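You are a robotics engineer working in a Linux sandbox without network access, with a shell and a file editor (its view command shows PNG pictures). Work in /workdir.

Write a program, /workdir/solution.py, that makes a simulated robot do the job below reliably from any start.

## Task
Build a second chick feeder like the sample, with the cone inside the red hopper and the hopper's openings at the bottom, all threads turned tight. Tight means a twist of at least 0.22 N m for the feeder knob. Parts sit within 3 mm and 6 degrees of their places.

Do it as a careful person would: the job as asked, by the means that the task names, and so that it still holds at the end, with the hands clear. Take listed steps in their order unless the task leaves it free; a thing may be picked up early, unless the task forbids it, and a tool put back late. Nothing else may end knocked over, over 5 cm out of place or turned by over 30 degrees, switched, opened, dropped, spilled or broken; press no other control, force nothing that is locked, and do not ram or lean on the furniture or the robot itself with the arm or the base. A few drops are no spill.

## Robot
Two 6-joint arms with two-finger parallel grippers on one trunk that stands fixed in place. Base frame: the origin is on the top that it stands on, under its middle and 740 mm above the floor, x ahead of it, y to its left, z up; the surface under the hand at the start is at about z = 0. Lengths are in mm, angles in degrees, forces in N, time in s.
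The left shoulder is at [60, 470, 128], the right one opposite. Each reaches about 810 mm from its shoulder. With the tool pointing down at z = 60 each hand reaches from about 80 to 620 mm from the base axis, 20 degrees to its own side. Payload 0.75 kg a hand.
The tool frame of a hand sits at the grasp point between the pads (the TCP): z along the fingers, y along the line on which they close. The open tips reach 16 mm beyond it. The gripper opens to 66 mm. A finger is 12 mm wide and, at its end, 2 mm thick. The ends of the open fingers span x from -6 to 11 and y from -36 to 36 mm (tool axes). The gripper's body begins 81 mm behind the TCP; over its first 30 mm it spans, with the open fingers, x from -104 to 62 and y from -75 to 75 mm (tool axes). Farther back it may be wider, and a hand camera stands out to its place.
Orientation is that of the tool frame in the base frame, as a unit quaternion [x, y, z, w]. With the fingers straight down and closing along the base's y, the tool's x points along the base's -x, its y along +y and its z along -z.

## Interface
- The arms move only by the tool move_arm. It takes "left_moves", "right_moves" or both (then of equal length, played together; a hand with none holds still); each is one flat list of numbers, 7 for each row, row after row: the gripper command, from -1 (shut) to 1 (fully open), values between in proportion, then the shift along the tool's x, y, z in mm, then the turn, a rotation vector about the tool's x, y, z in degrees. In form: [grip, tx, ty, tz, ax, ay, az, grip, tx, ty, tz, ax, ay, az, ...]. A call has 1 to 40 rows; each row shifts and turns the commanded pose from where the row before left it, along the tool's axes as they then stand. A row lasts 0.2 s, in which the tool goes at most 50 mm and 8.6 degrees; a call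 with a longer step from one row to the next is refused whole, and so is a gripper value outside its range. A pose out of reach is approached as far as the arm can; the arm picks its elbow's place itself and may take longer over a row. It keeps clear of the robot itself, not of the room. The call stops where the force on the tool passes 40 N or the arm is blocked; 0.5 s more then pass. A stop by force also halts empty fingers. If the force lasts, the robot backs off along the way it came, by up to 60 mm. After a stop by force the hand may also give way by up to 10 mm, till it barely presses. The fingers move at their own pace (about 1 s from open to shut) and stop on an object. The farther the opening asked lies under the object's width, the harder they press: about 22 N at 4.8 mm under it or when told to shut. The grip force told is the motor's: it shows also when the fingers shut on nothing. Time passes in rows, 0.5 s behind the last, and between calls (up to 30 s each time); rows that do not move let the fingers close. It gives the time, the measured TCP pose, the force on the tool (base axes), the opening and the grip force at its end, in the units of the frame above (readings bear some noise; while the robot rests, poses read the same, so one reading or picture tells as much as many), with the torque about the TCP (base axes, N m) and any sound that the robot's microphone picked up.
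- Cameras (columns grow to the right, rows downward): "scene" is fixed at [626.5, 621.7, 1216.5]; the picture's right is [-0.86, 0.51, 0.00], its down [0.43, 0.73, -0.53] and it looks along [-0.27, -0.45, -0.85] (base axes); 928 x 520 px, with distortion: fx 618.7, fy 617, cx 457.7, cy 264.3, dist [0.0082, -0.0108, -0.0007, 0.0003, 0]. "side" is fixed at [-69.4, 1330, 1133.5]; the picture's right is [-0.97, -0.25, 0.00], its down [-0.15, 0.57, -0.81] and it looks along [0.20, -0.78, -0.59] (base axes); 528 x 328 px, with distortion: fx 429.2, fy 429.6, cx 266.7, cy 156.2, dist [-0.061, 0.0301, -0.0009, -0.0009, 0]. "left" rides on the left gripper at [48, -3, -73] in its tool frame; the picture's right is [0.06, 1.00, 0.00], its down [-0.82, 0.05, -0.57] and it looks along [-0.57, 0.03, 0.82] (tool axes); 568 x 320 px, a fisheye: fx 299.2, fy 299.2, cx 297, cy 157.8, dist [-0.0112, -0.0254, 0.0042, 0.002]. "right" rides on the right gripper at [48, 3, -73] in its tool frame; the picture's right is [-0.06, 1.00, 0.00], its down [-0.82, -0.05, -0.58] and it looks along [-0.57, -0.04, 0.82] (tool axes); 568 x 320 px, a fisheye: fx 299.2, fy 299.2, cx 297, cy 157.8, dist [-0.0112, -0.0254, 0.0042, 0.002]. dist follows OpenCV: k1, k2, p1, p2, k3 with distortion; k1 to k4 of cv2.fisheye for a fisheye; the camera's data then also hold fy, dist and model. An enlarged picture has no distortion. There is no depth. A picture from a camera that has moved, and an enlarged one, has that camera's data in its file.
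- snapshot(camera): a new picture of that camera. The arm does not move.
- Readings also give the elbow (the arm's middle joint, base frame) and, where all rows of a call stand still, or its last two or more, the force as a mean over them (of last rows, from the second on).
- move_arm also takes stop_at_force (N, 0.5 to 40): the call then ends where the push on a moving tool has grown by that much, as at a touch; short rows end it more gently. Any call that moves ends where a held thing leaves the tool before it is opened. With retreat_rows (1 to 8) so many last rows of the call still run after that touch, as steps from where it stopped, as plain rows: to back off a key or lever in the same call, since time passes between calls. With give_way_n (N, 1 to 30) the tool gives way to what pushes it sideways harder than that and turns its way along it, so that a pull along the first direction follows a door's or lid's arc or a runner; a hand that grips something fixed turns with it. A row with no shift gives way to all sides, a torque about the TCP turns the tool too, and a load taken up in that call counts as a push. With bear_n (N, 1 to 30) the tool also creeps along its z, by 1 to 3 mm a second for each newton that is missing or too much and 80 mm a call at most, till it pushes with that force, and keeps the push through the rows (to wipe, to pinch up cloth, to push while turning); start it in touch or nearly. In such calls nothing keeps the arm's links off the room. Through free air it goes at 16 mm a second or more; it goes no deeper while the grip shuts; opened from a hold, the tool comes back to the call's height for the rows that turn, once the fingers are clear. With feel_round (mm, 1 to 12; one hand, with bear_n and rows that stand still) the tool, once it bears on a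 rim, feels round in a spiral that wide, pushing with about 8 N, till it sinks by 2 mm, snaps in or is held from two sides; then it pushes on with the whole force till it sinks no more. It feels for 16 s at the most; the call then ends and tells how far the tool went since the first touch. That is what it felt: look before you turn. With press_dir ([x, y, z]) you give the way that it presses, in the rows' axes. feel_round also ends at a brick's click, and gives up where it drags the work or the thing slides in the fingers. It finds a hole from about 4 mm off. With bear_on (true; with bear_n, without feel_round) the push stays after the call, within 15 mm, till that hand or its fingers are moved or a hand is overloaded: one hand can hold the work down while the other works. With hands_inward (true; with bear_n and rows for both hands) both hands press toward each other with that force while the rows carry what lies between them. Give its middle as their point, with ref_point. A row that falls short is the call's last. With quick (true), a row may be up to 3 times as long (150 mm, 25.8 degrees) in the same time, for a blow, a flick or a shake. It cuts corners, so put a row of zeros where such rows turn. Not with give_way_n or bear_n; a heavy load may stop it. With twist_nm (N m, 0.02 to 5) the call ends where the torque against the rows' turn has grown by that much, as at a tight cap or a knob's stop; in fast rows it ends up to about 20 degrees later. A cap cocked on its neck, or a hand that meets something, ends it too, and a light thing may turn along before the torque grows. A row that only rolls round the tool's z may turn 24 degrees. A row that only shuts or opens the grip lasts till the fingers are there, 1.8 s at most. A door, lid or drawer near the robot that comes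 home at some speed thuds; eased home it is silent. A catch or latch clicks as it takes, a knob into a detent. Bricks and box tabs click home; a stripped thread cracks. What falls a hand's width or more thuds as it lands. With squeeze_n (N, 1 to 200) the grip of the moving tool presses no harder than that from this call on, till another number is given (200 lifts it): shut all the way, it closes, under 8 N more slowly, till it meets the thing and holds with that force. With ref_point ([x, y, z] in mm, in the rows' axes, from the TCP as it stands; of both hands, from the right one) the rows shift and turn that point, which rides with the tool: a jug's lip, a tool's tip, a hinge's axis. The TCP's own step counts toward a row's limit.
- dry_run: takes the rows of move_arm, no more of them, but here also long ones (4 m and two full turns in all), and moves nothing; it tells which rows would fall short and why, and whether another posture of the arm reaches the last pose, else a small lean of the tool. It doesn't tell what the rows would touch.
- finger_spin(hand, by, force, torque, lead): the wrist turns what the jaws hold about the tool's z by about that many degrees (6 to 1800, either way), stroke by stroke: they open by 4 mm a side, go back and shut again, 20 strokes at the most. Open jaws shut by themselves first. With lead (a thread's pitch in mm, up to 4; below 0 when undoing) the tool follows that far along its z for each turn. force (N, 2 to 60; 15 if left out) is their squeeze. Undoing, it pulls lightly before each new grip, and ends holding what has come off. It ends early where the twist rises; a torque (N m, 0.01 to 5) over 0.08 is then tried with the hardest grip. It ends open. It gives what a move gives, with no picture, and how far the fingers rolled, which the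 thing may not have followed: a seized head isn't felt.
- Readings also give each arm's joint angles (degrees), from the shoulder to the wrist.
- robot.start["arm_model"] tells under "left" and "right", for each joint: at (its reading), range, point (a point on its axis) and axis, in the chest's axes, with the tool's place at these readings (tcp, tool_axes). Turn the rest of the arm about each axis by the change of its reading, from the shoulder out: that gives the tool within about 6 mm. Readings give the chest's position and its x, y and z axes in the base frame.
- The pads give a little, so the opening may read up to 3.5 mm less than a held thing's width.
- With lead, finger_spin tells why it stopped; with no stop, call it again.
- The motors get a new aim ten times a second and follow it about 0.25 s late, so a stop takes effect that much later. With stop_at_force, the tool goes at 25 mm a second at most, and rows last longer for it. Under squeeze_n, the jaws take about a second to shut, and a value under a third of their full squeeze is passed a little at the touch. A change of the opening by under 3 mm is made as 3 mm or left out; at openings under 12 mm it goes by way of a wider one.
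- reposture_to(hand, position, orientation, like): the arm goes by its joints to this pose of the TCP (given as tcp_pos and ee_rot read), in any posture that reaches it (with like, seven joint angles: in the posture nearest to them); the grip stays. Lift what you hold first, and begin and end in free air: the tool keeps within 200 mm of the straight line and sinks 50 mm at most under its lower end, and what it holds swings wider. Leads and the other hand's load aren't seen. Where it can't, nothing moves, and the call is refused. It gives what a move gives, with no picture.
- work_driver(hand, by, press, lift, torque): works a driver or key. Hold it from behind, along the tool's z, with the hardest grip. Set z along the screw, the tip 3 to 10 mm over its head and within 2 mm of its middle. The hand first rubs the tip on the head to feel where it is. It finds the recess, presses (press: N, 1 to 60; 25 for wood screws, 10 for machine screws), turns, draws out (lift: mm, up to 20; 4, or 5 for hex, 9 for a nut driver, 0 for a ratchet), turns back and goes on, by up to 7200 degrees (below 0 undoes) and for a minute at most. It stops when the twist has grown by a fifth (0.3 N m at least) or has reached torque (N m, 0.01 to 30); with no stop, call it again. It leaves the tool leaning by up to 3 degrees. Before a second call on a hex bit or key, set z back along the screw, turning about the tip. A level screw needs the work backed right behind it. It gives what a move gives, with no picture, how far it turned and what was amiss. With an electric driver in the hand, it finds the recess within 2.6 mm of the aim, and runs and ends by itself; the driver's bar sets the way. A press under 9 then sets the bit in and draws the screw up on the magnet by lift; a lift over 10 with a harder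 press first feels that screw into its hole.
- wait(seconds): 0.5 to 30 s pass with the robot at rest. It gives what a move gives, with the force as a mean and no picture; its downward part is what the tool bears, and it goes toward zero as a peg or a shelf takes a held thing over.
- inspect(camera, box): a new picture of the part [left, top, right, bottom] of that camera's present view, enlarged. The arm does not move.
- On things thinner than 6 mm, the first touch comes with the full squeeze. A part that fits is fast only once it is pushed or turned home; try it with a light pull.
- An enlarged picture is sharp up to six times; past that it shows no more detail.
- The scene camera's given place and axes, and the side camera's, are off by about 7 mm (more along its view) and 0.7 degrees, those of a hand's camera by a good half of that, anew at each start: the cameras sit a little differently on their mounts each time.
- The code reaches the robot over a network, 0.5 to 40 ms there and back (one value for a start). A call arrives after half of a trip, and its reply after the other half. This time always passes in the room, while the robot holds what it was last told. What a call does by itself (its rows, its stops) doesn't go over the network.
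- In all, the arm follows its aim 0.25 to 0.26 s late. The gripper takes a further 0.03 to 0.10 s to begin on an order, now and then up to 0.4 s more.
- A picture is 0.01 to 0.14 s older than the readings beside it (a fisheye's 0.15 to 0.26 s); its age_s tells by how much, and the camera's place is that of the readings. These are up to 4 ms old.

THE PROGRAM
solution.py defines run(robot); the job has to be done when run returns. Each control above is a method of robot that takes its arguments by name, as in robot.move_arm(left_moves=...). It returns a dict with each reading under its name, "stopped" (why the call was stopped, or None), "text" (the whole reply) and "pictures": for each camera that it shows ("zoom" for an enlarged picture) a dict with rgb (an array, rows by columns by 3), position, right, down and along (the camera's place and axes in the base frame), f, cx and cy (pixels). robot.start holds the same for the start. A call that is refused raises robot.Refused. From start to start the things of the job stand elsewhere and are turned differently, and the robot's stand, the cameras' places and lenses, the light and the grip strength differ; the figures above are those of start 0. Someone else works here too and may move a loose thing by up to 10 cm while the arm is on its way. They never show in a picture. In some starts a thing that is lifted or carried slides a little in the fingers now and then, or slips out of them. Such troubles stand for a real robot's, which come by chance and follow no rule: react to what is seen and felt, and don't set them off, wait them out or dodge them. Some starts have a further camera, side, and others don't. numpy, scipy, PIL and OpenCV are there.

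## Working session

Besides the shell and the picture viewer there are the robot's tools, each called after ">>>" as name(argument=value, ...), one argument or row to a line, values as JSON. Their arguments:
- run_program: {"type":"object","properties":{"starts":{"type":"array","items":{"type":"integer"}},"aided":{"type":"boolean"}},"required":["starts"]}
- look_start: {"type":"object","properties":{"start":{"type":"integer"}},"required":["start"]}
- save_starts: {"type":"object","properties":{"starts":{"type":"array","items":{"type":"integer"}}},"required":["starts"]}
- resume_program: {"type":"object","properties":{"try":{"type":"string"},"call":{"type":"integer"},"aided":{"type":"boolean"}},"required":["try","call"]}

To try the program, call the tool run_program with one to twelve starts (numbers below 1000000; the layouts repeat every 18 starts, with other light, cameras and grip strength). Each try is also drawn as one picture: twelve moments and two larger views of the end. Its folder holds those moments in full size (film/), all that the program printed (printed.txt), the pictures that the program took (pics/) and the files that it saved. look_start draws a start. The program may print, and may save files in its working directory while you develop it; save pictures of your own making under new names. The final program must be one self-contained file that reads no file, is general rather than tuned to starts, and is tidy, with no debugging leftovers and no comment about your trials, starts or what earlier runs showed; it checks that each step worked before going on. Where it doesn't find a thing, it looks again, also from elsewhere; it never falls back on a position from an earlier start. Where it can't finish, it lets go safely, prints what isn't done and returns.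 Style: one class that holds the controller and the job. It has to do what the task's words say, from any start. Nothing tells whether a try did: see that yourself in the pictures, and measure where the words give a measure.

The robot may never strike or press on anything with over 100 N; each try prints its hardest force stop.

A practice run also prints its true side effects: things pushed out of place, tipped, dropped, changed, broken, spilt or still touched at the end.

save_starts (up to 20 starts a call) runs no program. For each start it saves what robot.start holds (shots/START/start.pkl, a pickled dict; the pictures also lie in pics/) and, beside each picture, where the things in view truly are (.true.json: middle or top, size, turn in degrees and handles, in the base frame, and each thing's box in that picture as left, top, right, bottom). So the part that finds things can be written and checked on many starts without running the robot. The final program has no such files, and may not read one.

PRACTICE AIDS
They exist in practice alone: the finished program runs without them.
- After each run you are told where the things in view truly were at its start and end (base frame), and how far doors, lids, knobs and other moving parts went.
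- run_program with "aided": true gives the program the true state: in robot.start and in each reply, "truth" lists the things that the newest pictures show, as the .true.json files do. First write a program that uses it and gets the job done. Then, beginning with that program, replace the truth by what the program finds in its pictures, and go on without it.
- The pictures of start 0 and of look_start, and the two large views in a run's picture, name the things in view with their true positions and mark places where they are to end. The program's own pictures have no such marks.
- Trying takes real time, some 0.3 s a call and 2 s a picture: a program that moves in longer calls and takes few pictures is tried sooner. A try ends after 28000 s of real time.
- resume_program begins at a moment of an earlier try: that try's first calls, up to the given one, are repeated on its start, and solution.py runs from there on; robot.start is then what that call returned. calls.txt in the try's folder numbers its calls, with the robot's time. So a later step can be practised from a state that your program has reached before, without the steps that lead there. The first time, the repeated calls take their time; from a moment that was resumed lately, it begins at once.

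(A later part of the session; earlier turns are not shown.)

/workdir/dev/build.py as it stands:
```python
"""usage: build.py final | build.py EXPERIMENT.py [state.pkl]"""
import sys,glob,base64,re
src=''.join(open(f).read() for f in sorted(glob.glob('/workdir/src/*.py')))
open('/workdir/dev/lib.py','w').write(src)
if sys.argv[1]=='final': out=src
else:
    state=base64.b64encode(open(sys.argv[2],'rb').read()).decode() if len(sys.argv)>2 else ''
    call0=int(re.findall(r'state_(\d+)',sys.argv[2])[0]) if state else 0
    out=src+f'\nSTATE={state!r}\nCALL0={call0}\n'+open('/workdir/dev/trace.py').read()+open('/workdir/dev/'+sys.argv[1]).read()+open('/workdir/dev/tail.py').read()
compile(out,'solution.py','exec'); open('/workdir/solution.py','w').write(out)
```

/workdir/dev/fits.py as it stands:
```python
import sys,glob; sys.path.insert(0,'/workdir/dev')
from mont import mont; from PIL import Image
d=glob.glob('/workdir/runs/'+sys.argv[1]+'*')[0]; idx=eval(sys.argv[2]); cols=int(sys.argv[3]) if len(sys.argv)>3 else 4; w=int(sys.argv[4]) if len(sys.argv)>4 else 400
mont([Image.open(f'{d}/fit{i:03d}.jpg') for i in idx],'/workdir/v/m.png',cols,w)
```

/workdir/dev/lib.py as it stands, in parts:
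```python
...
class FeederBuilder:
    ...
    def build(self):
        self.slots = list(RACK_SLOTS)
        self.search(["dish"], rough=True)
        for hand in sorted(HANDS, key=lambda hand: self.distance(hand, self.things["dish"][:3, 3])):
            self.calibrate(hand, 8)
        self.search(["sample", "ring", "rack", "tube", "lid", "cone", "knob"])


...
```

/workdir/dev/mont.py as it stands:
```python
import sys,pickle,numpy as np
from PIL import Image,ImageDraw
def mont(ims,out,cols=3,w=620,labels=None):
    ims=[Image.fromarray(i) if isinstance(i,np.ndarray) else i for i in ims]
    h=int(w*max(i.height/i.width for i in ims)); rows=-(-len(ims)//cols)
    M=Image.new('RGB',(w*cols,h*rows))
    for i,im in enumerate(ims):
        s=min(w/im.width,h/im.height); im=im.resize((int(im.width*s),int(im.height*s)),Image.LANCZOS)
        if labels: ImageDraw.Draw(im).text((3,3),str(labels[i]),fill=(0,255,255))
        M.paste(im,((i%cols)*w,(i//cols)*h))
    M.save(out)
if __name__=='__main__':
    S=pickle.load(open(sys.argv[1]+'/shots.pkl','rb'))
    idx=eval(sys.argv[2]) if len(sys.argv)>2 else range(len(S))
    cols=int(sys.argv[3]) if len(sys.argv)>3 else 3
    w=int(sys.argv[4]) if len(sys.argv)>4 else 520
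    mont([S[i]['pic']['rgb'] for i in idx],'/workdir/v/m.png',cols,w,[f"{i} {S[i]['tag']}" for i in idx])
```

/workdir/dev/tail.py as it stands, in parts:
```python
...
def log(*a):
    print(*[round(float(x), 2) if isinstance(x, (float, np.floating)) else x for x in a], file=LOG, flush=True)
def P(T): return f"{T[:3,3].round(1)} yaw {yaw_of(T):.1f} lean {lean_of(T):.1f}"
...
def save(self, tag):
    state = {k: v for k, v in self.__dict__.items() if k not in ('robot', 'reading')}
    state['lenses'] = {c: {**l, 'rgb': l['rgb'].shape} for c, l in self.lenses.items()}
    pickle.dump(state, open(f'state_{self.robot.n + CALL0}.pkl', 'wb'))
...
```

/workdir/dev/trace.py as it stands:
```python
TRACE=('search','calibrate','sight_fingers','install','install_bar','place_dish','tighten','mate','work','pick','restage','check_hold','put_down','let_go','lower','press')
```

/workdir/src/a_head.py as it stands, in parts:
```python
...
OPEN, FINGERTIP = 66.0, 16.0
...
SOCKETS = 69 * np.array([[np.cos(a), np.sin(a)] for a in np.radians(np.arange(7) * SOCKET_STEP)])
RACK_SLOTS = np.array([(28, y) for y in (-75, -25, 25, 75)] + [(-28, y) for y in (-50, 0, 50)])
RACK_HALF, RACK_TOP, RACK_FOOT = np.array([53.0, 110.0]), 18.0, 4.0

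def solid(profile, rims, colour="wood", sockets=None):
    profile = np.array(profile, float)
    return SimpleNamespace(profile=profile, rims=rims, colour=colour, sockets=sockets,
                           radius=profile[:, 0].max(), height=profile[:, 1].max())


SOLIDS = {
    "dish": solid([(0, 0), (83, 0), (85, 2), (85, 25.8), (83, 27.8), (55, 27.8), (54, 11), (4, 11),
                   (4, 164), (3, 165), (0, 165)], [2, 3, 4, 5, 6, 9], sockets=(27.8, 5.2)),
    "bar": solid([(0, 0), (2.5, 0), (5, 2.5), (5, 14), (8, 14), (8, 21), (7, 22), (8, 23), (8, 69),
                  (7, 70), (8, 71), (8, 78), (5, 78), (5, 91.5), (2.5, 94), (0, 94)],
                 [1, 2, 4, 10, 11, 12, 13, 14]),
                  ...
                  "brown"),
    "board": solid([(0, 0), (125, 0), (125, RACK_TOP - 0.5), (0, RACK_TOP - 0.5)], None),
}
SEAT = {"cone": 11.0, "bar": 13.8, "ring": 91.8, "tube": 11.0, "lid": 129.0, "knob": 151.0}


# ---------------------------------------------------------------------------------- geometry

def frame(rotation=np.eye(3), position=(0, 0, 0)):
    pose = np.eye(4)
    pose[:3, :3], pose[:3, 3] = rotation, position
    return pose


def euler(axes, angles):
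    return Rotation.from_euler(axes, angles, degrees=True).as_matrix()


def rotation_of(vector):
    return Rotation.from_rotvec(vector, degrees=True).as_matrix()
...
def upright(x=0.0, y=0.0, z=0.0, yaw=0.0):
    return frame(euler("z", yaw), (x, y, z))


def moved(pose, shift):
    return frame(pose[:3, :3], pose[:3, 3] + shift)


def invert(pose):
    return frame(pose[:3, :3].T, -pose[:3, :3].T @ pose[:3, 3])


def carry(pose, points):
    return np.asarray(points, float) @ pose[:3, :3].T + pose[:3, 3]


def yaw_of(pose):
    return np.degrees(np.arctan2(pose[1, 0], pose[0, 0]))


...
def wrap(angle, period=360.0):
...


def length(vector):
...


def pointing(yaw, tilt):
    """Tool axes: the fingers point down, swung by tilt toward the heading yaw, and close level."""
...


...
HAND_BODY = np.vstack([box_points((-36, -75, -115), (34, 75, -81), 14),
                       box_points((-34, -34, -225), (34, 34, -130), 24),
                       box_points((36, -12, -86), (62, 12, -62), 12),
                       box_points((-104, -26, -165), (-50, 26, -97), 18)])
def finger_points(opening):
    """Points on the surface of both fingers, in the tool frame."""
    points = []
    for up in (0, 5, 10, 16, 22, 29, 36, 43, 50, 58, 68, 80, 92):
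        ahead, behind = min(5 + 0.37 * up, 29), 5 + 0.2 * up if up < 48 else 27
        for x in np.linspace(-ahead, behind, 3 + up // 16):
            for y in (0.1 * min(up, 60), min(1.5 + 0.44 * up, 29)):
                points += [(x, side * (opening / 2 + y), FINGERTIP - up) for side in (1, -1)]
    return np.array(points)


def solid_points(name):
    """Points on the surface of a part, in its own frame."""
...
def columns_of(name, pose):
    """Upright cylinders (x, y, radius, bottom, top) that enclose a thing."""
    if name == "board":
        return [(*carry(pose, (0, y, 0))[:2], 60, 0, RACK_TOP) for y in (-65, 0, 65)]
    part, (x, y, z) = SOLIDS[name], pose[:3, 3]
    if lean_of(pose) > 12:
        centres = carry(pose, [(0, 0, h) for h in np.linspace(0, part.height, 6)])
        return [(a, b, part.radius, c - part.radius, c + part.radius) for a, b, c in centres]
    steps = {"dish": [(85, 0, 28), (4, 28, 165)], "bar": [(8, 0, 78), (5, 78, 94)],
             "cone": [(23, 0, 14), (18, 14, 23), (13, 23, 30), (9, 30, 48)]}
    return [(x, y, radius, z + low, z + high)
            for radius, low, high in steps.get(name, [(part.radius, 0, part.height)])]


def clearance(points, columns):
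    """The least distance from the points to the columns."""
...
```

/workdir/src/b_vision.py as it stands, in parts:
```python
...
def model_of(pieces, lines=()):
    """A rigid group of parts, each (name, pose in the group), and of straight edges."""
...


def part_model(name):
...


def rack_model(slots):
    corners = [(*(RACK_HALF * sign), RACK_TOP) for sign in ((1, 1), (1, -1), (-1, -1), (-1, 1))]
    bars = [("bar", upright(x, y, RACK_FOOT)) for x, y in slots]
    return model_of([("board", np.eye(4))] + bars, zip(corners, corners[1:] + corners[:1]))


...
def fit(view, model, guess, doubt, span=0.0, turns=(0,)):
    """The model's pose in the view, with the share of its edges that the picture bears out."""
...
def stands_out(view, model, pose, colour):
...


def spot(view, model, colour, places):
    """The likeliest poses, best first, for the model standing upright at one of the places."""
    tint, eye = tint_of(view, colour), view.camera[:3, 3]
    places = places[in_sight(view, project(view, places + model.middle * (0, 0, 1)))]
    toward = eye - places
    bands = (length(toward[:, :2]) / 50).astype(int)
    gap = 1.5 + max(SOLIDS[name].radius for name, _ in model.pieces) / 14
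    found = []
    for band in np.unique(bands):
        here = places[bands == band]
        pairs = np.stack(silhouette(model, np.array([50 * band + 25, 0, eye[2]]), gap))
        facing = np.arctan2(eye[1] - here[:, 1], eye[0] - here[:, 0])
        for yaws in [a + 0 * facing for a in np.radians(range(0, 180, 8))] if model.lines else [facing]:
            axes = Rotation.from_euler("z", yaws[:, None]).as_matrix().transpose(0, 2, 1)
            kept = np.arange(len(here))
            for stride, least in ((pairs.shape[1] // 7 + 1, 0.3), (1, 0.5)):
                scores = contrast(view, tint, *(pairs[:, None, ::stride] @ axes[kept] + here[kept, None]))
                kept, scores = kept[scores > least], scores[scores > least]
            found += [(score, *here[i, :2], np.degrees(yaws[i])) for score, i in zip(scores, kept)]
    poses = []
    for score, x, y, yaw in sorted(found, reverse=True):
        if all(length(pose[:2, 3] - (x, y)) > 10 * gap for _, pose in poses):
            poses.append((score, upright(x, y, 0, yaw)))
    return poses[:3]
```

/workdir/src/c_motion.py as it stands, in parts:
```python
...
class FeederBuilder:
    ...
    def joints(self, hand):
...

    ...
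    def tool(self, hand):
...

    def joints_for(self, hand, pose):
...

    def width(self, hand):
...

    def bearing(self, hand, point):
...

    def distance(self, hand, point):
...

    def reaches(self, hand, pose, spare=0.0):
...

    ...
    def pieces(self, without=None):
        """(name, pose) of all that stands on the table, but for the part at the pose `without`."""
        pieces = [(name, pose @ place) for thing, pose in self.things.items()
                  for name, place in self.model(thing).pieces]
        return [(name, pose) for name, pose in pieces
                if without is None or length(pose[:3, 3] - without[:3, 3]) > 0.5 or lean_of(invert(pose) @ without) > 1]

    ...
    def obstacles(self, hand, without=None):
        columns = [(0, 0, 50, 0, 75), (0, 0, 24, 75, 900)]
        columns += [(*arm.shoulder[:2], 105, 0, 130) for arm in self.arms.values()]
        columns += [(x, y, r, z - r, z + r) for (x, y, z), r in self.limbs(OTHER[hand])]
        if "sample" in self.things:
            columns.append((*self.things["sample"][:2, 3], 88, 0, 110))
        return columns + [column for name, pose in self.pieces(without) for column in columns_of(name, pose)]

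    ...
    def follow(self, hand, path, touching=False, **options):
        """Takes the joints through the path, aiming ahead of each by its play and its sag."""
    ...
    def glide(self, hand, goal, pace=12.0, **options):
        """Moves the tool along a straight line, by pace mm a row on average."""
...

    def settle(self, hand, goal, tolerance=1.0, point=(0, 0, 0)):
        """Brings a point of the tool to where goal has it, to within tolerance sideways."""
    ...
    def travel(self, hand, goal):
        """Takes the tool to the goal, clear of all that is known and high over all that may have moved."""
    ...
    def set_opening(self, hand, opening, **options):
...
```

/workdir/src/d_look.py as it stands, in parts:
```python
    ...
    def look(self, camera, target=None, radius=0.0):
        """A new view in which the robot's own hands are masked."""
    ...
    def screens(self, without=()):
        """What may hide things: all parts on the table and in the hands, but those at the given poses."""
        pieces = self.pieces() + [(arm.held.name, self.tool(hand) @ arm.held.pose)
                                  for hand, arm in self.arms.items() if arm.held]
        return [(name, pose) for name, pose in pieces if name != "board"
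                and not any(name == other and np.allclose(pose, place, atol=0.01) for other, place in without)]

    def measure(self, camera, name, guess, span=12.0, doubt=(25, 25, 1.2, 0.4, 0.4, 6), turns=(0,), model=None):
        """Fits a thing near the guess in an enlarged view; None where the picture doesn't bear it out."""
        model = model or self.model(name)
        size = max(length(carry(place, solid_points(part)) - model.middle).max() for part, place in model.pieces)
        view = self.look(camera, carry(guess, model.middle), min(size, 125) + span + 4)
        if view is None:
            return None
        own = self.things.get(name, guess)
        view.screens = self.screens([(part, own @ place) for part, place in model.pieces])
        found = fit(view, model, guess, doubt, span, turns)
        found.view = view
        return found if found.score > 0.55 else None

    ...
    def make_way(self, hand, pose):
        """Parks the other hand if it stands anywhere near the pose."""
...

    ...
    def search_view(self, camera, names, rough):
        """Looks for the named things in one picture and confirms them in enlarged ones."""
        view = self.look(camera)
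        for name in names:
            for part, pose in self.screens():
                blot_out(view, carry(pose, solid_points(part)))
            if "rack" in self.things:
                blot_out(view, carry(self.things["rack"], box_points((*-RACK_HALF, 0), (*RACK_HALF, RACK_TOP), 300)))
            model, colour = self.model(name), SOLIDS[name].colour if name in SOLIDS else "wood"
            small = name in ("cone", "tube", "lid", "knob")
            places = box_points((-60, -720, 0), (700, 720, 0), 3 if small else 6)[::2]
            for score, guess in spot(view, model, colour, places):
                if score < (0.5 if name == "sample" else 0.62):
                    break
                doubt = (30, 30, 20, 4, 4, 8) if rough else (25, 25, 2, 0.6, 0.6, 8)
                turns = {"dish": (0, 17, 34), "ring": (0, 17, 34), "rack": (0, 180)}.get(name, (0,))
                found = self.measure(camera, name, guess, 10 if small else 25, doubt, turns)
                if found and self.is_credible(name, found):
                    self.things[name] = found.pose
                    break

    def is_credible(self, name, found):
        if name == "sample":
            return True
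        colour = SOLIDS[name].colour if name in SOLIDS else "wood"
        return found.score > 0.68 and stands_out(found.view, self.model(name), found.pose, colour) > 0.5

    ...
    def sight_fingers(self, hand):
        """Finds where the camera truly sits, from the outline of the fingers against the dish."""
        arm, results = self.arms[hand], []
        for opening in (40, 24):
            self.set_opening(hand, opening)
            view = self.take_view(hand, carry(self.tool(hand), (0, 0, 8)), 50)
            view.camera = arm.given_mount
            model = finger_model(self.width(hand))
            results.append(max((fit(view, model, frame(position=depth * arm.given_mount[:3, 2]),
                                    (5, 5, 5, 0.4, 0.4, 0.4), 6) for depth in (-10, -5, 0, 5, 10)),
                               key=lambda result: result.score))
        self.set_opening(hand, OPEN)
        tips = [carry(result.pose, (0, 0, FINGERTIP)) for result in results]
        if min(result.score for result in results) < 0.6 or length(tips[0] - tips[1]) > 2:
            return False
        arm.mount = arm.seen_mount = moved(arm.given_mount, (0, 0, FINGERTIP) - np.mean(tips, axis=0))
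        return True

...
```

```bash
cd /workdir; python3 dev/fits.py 011_start33 "[39,50,44,37]" 4 480
```

```text
(no output)
```

View /workdir/v/m.png

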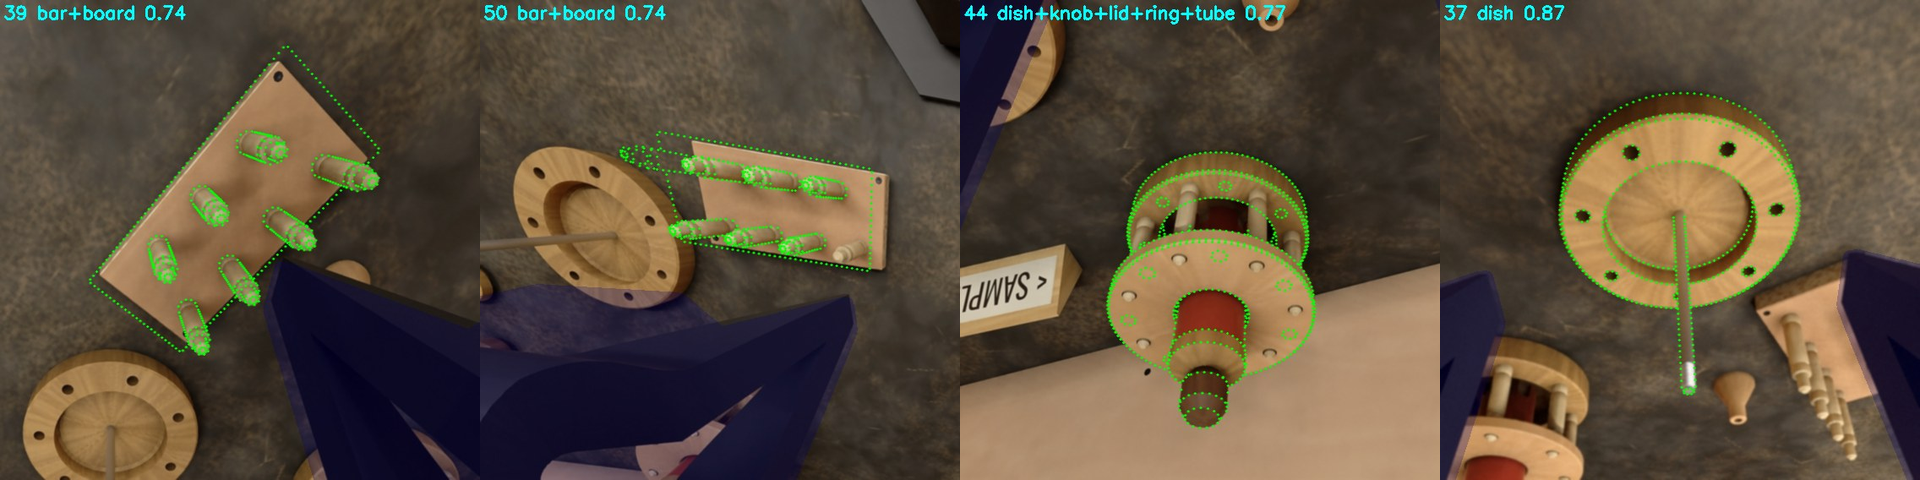

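```bash
cd /workdir; python3 - <<'E'
def sub(f,a,b,n=1):
    s=open(f).read(); assert a in s,(f,a); open(f,'w').write(s.replace(a,b))
sub('src/a_head.py','np.array([53.0, 110.0])','np.array([50.0, 100.0])')
sub('src/a_head.py','''    "board": solid([(0, 0), (125, 0), (125, RACK_TOP - 0.5), (0, RACK_TOP - 0.5)], None),
''','''    "slot": solid([(0, 0), (9, 0), (9, RACK_TOP - 0.5), (0, RACK_TOP - 0.5)], None),
''')
sub('src/a_head.py','''    if name == "board":
        return [(*carry(pose, (0, y, 0))[:2], 60, 0, RACK_TOP) for y in (-65, 0, 65)]
''','')
sub('src/a_head.py','5 + 0.2 * up if up < 48 else 27','5 + 0.2 * up if up < 48 else 30')
sub('src/a_head.py','''"knob": 151.0}
''','''"knob": 151.0}
ENTRY = {"cone": 165.0, "bar": 27.8, "ring": 107.8, "tube": 165.0, "lid": 165.0, "knob": 165.0}

# How each part is taken: its width between the fingers, their opening on the way in, the height of
# the pinch over the part's foot, its offsets from the axis, and the tool's tilts, best first.
PINCH = 9.0
GRIPS = {
    "dish": SimpleNamespace(width=8, opening=40, height=128, asides=(0,), tilts=(0, 15, 30, 45)),
    "bar": SimpleNamespace(width=16, opening=32, height=62, asides=(0,), tilts=(0, 12, 24, 34)),
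    "cone": SimpleNamespace(width=18, opening=40, height=40, asides=(0,), tilts=(45, 35, 0, 15)),
    "ring": SimpleNamespace(width=55.5, opening=OPEN, height=10.5, asides=(57.3, -57.3), tilts=(30, 40, 50)),
    "tube": SimpleNamespace(width=56, opening=OPEN, height=108, asides=(0,), tilts=(0, 15, 30, 45)),
    "lid": SimpleNamespace(width=58, opening=OPEN, height=13, asides=(0,), tilts=(0, 15, 30, 45)),
    "knob": SimpleNamespace(width=34, opening=54, height=17, asides=(0,), tilts=(0,)),
}
''')
sub('src/b_vision.py','''    bars = [("bar", upright(x, y, RACK_FOOT)) for x, y in slots]
    return model_of([("board", np.eye(4))] + bars, zip(corners, corners[1:] + corners[:1]))''','''    pieces = [("bar", upright(x, y, RACK_FOOT)) for x, y in slots] + [("slot", upright(x, y)) for x, y in RACK_SLOTS]
    return model_of(pieces, zip(corners, corners[1:] + corners[:1]))''')
sub('src/b_vision.py','gap = 1.5 + max(SOLIDS[name].radius for name, _ in model.pieces) / 14','gap = 8 if model.lines else 1.5 + max(SOLIDS[name].radius for name, _ in model.pieces) / 14')
sub('src/c_motion.py','''        if "sample" in self.things:
''','''        if "rack" in self.things:
            columns += [(*carry(self.things["rack"], (0, y, 0))[:2], 58, 0, RACK_TOP) for y in (-62, 0, 62)]
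        if "sample" in self.things:
''')
sub('src/d_look.py','''for name, pose in pieces if name != "board"
                and not any(''','''for name, pose in pieces
                if not any(''')
sub('src/d_look.py','''found.score > 0.68 and stands_out(found.view, self.model(name), found.pose, colour) > 0.5''','''(found.score > (0.76 if name == "rack" else 0.68)
                and stands_out(found.view, self.model(name), found.pose, colour) > 0.5)''')
sub('src/d_look.py','for depth in (-10, -5, 0, 5, 10)','for depth in (-8, 0, 8)')
sub('src/d_look.py','''        size = max(length(carry(place, solid_points(part)) - model.middle).max() for part, place in model.pieces)
''','''        size = max(length(carry(place, solid_points(part)) - model.middle).max() for part, place in model.pieces)
        size += 25 * bool(model.lines)
''')
E
cat > src/e_handle.py <<'E'
    # ---- choosing how to take a part

    def best_heading(self, hand, place, steps, headings, opening, columns):
        """The heading at which the tool, at place @ turn @ step for all steps, has the most room."""
        hull = np.vstack([HAND_BODY, finger_points(opening)])
        best = SimpleNamespace(merit=-np.inf, room=-np.inf, heading=0.0)
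        for heading in headings:
            poses = [upright(*place, heading) @ step for step in steps]
            if not all(self.reaches(hand, pose, 2) for pose in poses):
                continue
            room = min(clearance(carry(pose, hull), columns) for pose in poses)
            strain = abs(wrap(heading - self.bearing(hand, place))) / 40
            strain += max(0, 32 - min(self.joints_for(hand, pose)[2] for pose in poses)) / 6
            if min(room, 14) - strain > best.merit:
                best = SimpleNamespace(merit=min(room, 14) - strain, room=room, heading=heading)
        return best

    def headings(self, hand, place):
        return self.bearing(hand, place) + np.arange(-135, 136, 15)

    def grips(self, name, tilts=None):
        """Poses of the tool in the frame of the part, which is counted as turned to the tool's heading."""
        grip = GRIPS[name]
        return [frame(pointing(0, tilt), (0, aside, grip.height)) @ frame(position=(0, 0, -PINCH))
                for tilt in tilts or grip.tilts for aside in grip.asides]

    def way_in(self, name):
        """How far the tool stays back, along its fingers, for them to be over the part."""
        return min(SOLIDS[name].height - GRIPS[name].height, 60) + FINGERTIP - PINCH + 9

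    def pick_heading(self, hand, name, pose, grip, headings=None):
        steps = [grip @ frame(position=(0, 0, -back)) for back in (0, 20, self.way_in(name) + 35)]
        headings = self.headings(hand, pose[:3, 3]) if headings is None else headings
        columns = self.obstacles(hand, pose)
        if name == "dish":
            columns += columns_of(name, pose)[:1]
        return self.best_heading(hand, pose[:3, 3], steps + [moved(grip, (0, 0, 35))], headings,
                                 GRIPS[name].opening, columns)

    def seat_heading(self, hand, name, seat, grip, headings=None, short=0.0):
        top = max(ENTRY[name], 165 * (name == "ring")) + 14 - seat[2, 3]
        steps = [moved(grip, (0, 0, z)) for z in (short, (short + top) / 2, top)]
        steps.append(steps[0] @ frame(position=(0, 0, -self.way_in(name))))
        headings = self.headings(hand, seat[:3, 3]) if headings is None else headings
        return self.best_heading(hand, seat[:3, 3], steps, headings, min(GRIPS[name].width + 6, OPEN),
                                 self.obstacles(hand))

    # ---- taking and holding

    def is_holding(self, hand):
        held = self.arms[hand].held
        return held is not None and -4.5 < self.width(hand) - GRIPS[held.name].width < 2

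    def pick(self, hand, name, pose, grip, heading):
        """Takes the upright part from about that pose and lifts it clear."""
        arm, twist = self.arms[hand], heading - yaw_of(pose)
        self.set_opening(hand, GRIPS[name].opening)

        def grasp(back):
            turned = yaw_of(pose) + twist if name == "ring" else heading
            return upright(*pose[:3, 3], turned) @ grip @ frame(position=(0, 0, -back))

        self.make_way(hand, pose)
        self.travel(hand, grasp(self.way_in(name) + 35))
        for back in (self.way_in(name), 0):
            pose = self.locate(hand, name, pose)
            self.glide(hand, grasp(back + 6), 7)
            self.settle(hand, grasp(back + 2), 1.5, (0, 0, PINCH))
        self.settle(hand, grasp(0), 0.8, (0, 0, PINCH))
        part = upright(*pose[:3, 3], yaw_of(pose) if name == "ring" else heading)
        self.set_opening(hand, 0)
        arm.held = SimpleNamespace(name=name, pose=invert(self.tool(hand)) @ part)
        if not self.is_holding(hand):
            self.let_go(hand, name)
            raise RuntimeError(f"the fingers didn't close on the {name}")
        if name == "bar":
            self.slots = [slot for slot in self.slots if length(carry(self.things["rack"], (*slot, 0)) - pose[:3, 3]) > 25]
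        else:
            del self.things[name]
        self.glide(hand, moved(self.tool(hand), (0, 0, 32)), 4)

    def locate(self, hand, name, pose):
        """The pose of a part that should stand near this one, from a new picture."""
        if name == "bar":
            rack = self.things["rack"]
            found = self.measure(hand, name, pose, 5, (6, 6, 1.2, 1, 1, 1), own=pose)
            if found is None:
                raise RuntimeError("the bar isn't in its slot")
            self.things["rack"] = moved(rack, found.pose[:3, 3] - pose[:3, 3])
            return self.things["rack"] @ invert(rack) @ pose
        found = self.measure(hand, name, pose)
        if found is None or not self.is_credible(name, found):
            self.things.pop(name)
            raise RuntimeError(f"the {name} isn't where it was")
        self.things[name] = found.pose
        return found.pose

    def check_hold(self, hand):
        """Measures how the part sits between the fingers."""
        arm = self.arms[hand]
        if not self.is_holding(hand):
            raise RuntimeError(f"the {arm.held.name} has slipped out of the fingers")
        model, part = part_model(arm.held.name), SOLIDS[arm.held.name]
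        middle = carry(arm.held.pose, model.middle)
        view = self.look(hand, carry(self.tool(hand), middle), max(part.radius, part.height / 3) + 12)
        view.camera = arm.mount
        found = fit(view, model, arm.held.pose, (4, 1.5, 4, 2, 6, 2), 6)
        if found.score > 0.5:
            arm.held.pose = found.pose
        return found.score > 0.5

    def let_go(self, hand, name):
        """Takes the push off, opens the fingers and draws them off the part."""
        arm = self.arms[hand]
        self.follow(hand, [self.joints(hand)], touching=True)
        self.set_opening(hand, min(GRIPS[name].width + 8, OPEN))
        arm.held = None
        self.glide(hand, self.tool(hand) @ frame(position=(0, 0, -self.way_in(name))), 6)

    # ---- setting down

    def lower(self, hand, goal, stride, give):
        """Lowers the tool onto the goal, or till it lags give mm behind. Returns how far above it stays."""
        aim = self.tool(hand)[2, 3] - goal[2, 3]
        while True:
            heights = np.linspace(aim, aim - stride, max(3, int(stride / 3)) + 1)[1:]
            aim = heights[-1]
            unhindered = self.follow(hand, [self.joints_for(hand, moved(goal, (0, 0, z))) for z in heights], True)
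            gap = self.tool(hand)[2, 3] - goal[2, 3]
            if gap < 0.5 or gap - aim > give or not unhindered:
                return gap

    def line_up(self, hand, place, height):
        """Brings the held part's foot down to just over that height, square above the place."""
        held = self.arms[hand].held
        for above, tolerance in ((10, 0.8), (6.5, 0.5), (3, 0.4)):
            goal = moved(place, (0, 0, height + above - place[2, 3])) @ invert(held.pose)
            self.glide(hand, goal, 4)
            self.settle(hand, goal, tolerance, held.pose[:3, 3])

E
python3 - <<'E'
def sub(f,a,b,n=1):
    s=open(f).read(); assert a in s,(f,a); open(f,'w').write(s.replace(a,b))
import os; os.chdir('/workdir')
sub('src/d_look.py','turns=(0,), model=None):','turns=(0,), own=None):')
sub('src/d_look.py','        model = model or self.model(name)\n','        model = self.model(name)\n')
sub('src/d_look.py','        own = self.things.get(name, guess)\n','        own = self.things.get(name, guess) if own is None else own\n')
E
cat > dev/x2.py <<'E'
def state(b,h,tag=''):
    a=b.arms[h]; log('   ',tag,'tool',P(b.tool(h)),'F',np.array(b.reading[h+'_ft_force']),'M',np.array(b.reading[h+'_moment']),'w',b.width(h),'lag',a.aim-b.joints(h),*(['part',P(b.tool(h)@a.held.pose)] if a.held else []))
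def experiment(b):
    b.build(); h='left'; save(b,'x'); rec=[]
    for k in range(3):
        slot=b.slots[0]; pose=b.things['rack']@upright(*slot,RACK_FOOT); grip=b.grips('bar')[0]
        ph=b.pick_heading(h,'bar',pose,grip); log('pick',ph)
        b.pick(h,'bar',pose,grip,ph.heading); state(b,h,'lifted'); b.check_hold(h)
        order=sorted(range(7),key=lambda i:b.distance(h,carry(b.things['dish'],(*SOCKETS[i],0))))
        local=upright(*SOCKETS[order[k]],SEAT['bar']); seat=b.things['dish']@local
        sh=b.seat_heading(h,'bar',seat,grip); log('seat',sh)
        place=upright(*seat[:3,3],sh.heading)
        b.travel(h,moved(place,(0,0,34))@invert(b.arms[h].held.pose)); state(b,h,'over'); b.check_hold(h)
        f=b.measure(h,'dish',b.things['dish'],6); b.things['dish']=f.pose; seat=f.pose@local; place=upright(*seat[:3,3],sh.heading); log('place',P(place))
        b.line_up(h,place,ENTRY['bar']); state(b,h,'lined')
        goal=place@invert(b.arms[h].held.pose)
        for z in np.arange(15,-24,-3.):
            b.follow(h,[b.joints_for(h,moved(goal,(0,0,z+d))) for d in(2,1,0)],True); state(b,h,f'z{z}')
            rec.append((b.joints(h),b.arms[h].aim.copy(),b.reading[h+'_ft_force'],b.reading[h+'_moment']))
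            if b.reading['stopped'] or abs(b.reading[h+'_ft_force'][2])>28: break
        b.check_hold(h); state(b,h,'pressed')
        b.let_go(h,'bar'); b.fitted.append(('bar',local))
        b.measure(h,'bar',seat,4,(5,5,5,4,4,1),own=seat); b.measure(h,'dish',b.things['dish'],6)
    pickle.dump(rec,open('press.pkl','wb'))
E
python3 dev/build.py x2.py
```

```text
(no output)
```

>>> run_program(
  starts=[32],
  aided=true,
)

```text
start 32: the program ran to its end; ended at 306 s after 189 calls; force stops 0; side effects: none; picture: runs/012_start32/film.png
truly, at the start (base frame, mm): feeder dish middle [217.0, 8.0, 83.0], turned -17.0 degrees; guard bar middle [313.0, 425.0, 51.0], turned -90.0 degrees; guard bar middle [313.0, 375.0, 51.0], turned -90.0 degrees; guard bar middle [313.0, 325.0, 51.0], turned -90.0 degrees; guard bar middle [313.0, 275.0, 51.0], turned -90.0 degrees; guard bar middle [257.0, 400.0, 51.0], turned -90.0 degrees; guard bar middle [257.0, 350.0, 51.0], turned -90.0 degrees; guard bar middle [257.0, 300.0, 51.0], turned -90.0 degrees; spreader cone middle [427.0, 229.0, 24.0], turned -145.0 degrees; guard ring middle [466.0, -274.0, 6.0], turned 72.0 degrees; hopper tube middle [436.0, 404.0, 63.0], turned 108.0 degrees; hopper lid middle [227.0, -180.0, 12.0], turned 116.0 degrees; feeder knob middle [456.0, -46.0, 16.0], turned -166.0 degrees; sample sign middle [610.0, 10.0, 30.0], turned -94.0 degrees; sample feeder middle [620.0, 240.0, 91.0], turned -80.0 degrees
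truly, at the end (base frame, mm): feeder dish middle [218.0, 7.0, 83.0], turned -18.0 degrees; guard bar middle [313.0, 425.0, 51.0], turned -90.0 degrees; guard bar middle [276.0, 45.0, 59.0], turned -133.0 degrees; guard bar middle [168.0, 54.0, 59.0], turned -108.0 degrees; guard bar middle [224.0, 75.0, 59.0], turned -104.0 degrees; guard bar middle [257.0, 400.0, 51.0], turned -90.0 degrees; guard bar middle [257.0, 350.0, 51.0], turned -90.0 degrees; guard bar middle [257.0, 300.0, 51.0], turned -90.0 degrees; spreader cone middle [427.0, 229.0, 24.0], turned -145.0 degrees; guard ring middle [466.0, -274.0, 6.0], turned 72.0 degrees; hopper tube middle [436.0, 404.0, 63.0], turned 108.0 degrees; hopper lid middle [227.0, -180.0, 12.0], turned 116.0 degrees; feeder knob middle [456.0, -46.0, 16.0], turned -166.0 degrees; sample sign middle [610.0, 10.0, 30.0], turned -94.0 degrees; sample feeder middle [620.0, 240.0, 91.0], turned -80.0 degrees
```

```bash
cd /workdir; sed -n '/^pick/,$p' runs/012_start32/log.txt | sed 's/ lean [0-9.]* F/ F/; s/M \[[^]]*\] //; s/yaw [-0-9.]* //g; s/  */ /g' | cut -c1-190 | head -62
```

```text
pick namespace(merit=np.float64(13.309035331743083), room=np.float64(13.684035331743083), heading=np.float64(-53.20049166144757))
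[63 t124] pick left bar [305.6 276.8 4.3] lean 0.2 [ 0. 0. 71.] lean 180.0 -53.2
 fit39 bar 0.89 n173 [306.3 275.1 4.1] lean 0.2 d [ 0.6 -1.4 -0.2]
 fit40 bar 0.89 n176 [306.3 275.1 4.3] lean 0.2 d [-0. 0.3 0.2]
 lifted tool [306. 273.1 109.4] F [ 0.6 0.2 -2.7] w 14.8 lag [ 0.07 0.57 -0.5 -0.27 0.18 0.46] part [307.6 273. 39.5] lean 0.5
[73 t142] check_hold left
 fit41 bar 0.93 n167 [ 0.1 0.3 70.2] lean 179.0 d [-0.2 -1.2 0.2]
 -> check_hold True
seat namespace(merit=np.float64(14.0), room=np.float64(16.80000000000001), heading=np.float64(-68.3154517938096))
 over tool [216.2 78.7 112.2] F [ 0.6 -0.1 1.5] w 14.8 lag [ 0.16 -0.18 0.37 -0.58 -0.22 0.41] part [216.5 78.7 42.1] lean 0.9
[75 t149] check_hold left
 fit42 bar 0.78 n168 [ 0.2 -0.1 72.4] lean 179.0 d [ 0.1 -0.1 2.3]
 -> check_hold True
 fit43 dish 0.95 n222 [212.1 7.1 0.2] lean 0.1 d [ 0.2 -1.2 0.2]
place [216.5 75.9 14.1] lean 0.0
 lined tool [216.2 77.4 104. ] F [-0.5 -0.3 1.7] w 14.8 lag [-0.03 -0.36 0.27 -0.69 -0.15 0.93] part [216.6 76.3 31.5] lean 0.1
 z15.0 tool [215.8 76.8 100.5] F [0.5 0.4 1.8] w 14.8 lag [-0. -0.23 0.25 -0.62 -0.12 0.43] part [216. 75.9 28.1] lean 0.1
 z12.0 tool [215.7 77.2 98.1] F [-0.3 -1.5 1. ] w 14.8 lag [ 0.02 -0.4 0.12 -0.54 -0.06 -0.01] part [216. 76.3 25.7] lean 0.0
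 z9.0 tool [216.1 77. 94.8] F [-0.1 -0.1 1.1] w 14.8 lag [-0.04 -0.17 0.41 -0.5 -0.38 -0.07] part [216.3 76.3 22.4] lean 0.3
 z6.0 tool [216.2 77.1 91.5] F [ 1. -1.5 1.9] w 14.8 lag [-0.01 -0.22 0.27 -0.59 -0.19 0.25] part [216.5 76.4 19.1] lean 0.2
 z3.0 tool [215.9 77. 88.3] F [ 0.4 -0.5 1.3] w 14.8 lag [ 0.07 -0.25 0.19 -0.67 -0.04 0.38] part [216.3 76.1 15.9] lean 0.2
 z0.0 tool [216.6 77.2 85.6] F [0.2 0. 1.6] w 14.8 lag [ 0.09 -0.29 0.18 -0.55 -0.05 0.37] part [216.7 76.2 13.2] lean 0.1
 z-3.0 tool [216.7 77. 84.8] F [ 0.2 -0.3 5.5] w 14.8 lag [-0.15 -0.41 0.46 -0.38 -0.44 0.2 ] part [216.8 76. 12.4] lean 0.1
 z-6.0 tool [216.7 75.8 84.5] F [ 0.5 0.5 13.4] w 14.8 lag [-0.06 -0.72 0.55 -0.47 -0.33 0.5 ] part [217.2 74.3 12.1] lean 0.5
 z-9.0 tool [217.2 74.9 84.1] F [-0.1 0.8 15.5] w 14.8 lag [-0.08 -0.97 0.7 -0.47 -0.32 0.42] part [217.9 72.8 11.7] lean 0.9
 z-12.0 tool [217.6 73.9 83.6] F [-0.6 1.7 16.2] w 14.8 lag [-0.07 -1.22 0.81 -0.48 -0.27 0.44] part [218.4 71.3 11.2] lean 1.3
 z-15.0 tool [217.5 73.9 81.3] F [ 0.1 0.4 15.6] w 14.8 lag [-0.07 -1.39 0.71 -0.45 -0.19 0.44] part [218.4 71.2 9. ] lean 1.4
 z-18.0 tool [217.7 73.6 79.4] F [-0.7 1.2 17.6] w 14.8 lag [-0.1 -1.52 0.74 -0.42 -0.18 0.4 ] part [218.7 70.7 7.1] lean 1.6
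 z-21.0 tool [217.2 74.5 75.5] F [-0.9 2.2 16.7] w 14.8 lag [-0.09 -1.48 0.6 -0.39 -0.26 0.4 ] part [218. 71.8 3.1] lean 1.4
[94 t172] check_hold left
 fit44 bar 0.54 n149 [-1.6 1.2 69.9] lean 177.2 d [ 1.1 0.5 -2.5]
 -> check_hold True
 pressed tool [217.2 74.5 75.5] F [-0.9 2.2 16.7] w 14.8 lag [-0.09 -1.48 0.6 -0.39 -0.26 0.4 ] part [219.8 70.7 5.7] lean 5.0
[95 t172] let_go left bar
 fit45 bar 0.87 n161 [217. 75.9 12.3] lean 0.3 d [ 0.5 -0.3 -1.8]
 fit46 bar+dish 0.90 n388 [212.1 7.3 0.4] lean 0.1 d [0. 0.3 0.1]
pick namespace(merit=np.float64(13.25), room=np.float64(14.13632915977423), heading=np.float64(-60.52921362312138))
[100 t177] pick left bar [305.8 325.1 4.5] lean 0.2 [ 0. 0. 71.] lean 180.0 -60.53
 fit47 bar 0.87 n171 [305.7 325.2 4.2] lean 0.1 d [-0.1 0.4 -0.4]
 fit48 bar 0.90 n174 [305.8 325. 4. ] lean 0.1 d [ 0.2 0. -0.2]
 lifted tool [306.4 325.3 111.1] F [ 0.8 -0.7 -3.2] w 14.8 lag [-0.37 0.29 -0.71 0.38 0.14 -0.63] part [307.7 324.5 39.2] lean 0.6
[110 t195] check_hold left
 fit49 bar 0.90 n167 [-0.4 -0. 72. ] lean 179.5 d [-0.1 -0.5 0.1]
 -> check_hold True
seat namespace(merit=np.float64(14.0), room=np.float64(17.60915844317495), heading=np.float64(-76.37902595158637))
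 over tool [160.2 54.3 111.4] F [-0.9 -0.5 1.6] w 14.8 lag [ 0.18 -0.07 0.14 -0.66 -0.08 0.61] part [161.3 54.8 39.4] lean 1.4
[112 t203] check_hold left
 fit50 bar 0.80 n167 [-0.1 -0.1 72.1] lean 179.3 d [ 0.1 -0. 0. ]
 -> check_hold True
 fit51 bar+dish 0.85 n242 [212.1 7.6 0.5] lean 0.2 d [-0.4 0.4 0.3]
place [160.6 53.4 14.4] lean 0.0
 lined tool [160.3 54.7 101.3] F [-0.7 0. 1.6] w 14.8 lag [ 0.16 -0.02 0.2 -0.74 -0.22 0. ] part [160.4 53.6 29.3] lean 0.1
 z15.0 tool [161.2 55. 100. ] F [ 0.3 -0.2 1.5] w 14.8 lag [ 0.15 -0.06 -0.15 -0.81 0.17 0.5 ] part [161.6 54. 27.9] lean 0.2
 z12.0 tool [160.8 54.8 99.2] F [-1.4 0.5 0.9] w 14.8 lag [ 0.08 -0.21 0.08 -0.7 -0.14 0.73] part [161. 53.6 27.1] lean 0.1
 z9.0 tool [160.3 54.4 96.4] F [-0.7 -0.3 1.1] w 14.8 lag [-0.03 -0.13 0.23 -0.8 -0.3 0.74] part [160.6 53.4 24.4] lean 0.1
 z6.0 tool [160.3 54.6 94. ] F [0.2 0.3 0.5] w 14.8 lag [-0.04 -0.21 0.24 -0.81 -0.38 0.75] part [160.6 53.6 22. ] lean 0.1
 z3.0 tool [160.4 54.6 91.6] F [ 0.8 -0.8 1.4] w 14.8 lag [-0.05 -0.24 0.31 -0.81 -0.48 0.74] part [160.7 53.6 19.6] lean 0.1
 z0.0 tool [160.3 54.7 88. ] F [ 0.8 -1.3 0.8] w 14.8 lag [-0.01 -0.28 0.12 -0.89 -0.25 0.67] part [160.7 53.6 15.9] lean 0.2
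 z-3.0 tool [160.6 55.2 84.9] F [ 0.4 -0.5 1. ] w 14.8 lag [ 0.09 -0.43 -0.14 -0.69 0. 0.37] part [160.8 53.8 12.8] lean 0.3
 z-6.0 tool [160.8 54.3 84.3] F [ 0.6 -0.2 8.1] w 14.8 lag [-0.12 -0.6 0.11 -0.75 -0.16 0.52] part [161.2 52.7 12.3] lean 0.6
 z-9.0 tool [161. 53.8 84.3] F [-1. 0.8 12.1] w 14.8 lag [-0.1 -0.88 0.29 -0.82 -0.37 0.57] part [161.5 51.9 12.2] lean 0.8
 z-12.0 tool [161.1 52.6 83.5] F [ 1. 1.4 14.9] w 14.8 lag [-0.02 -1.14 0.34 -0.95 -0.18 0.71] part [161.9 50.1 11.5] lean 1.3
```

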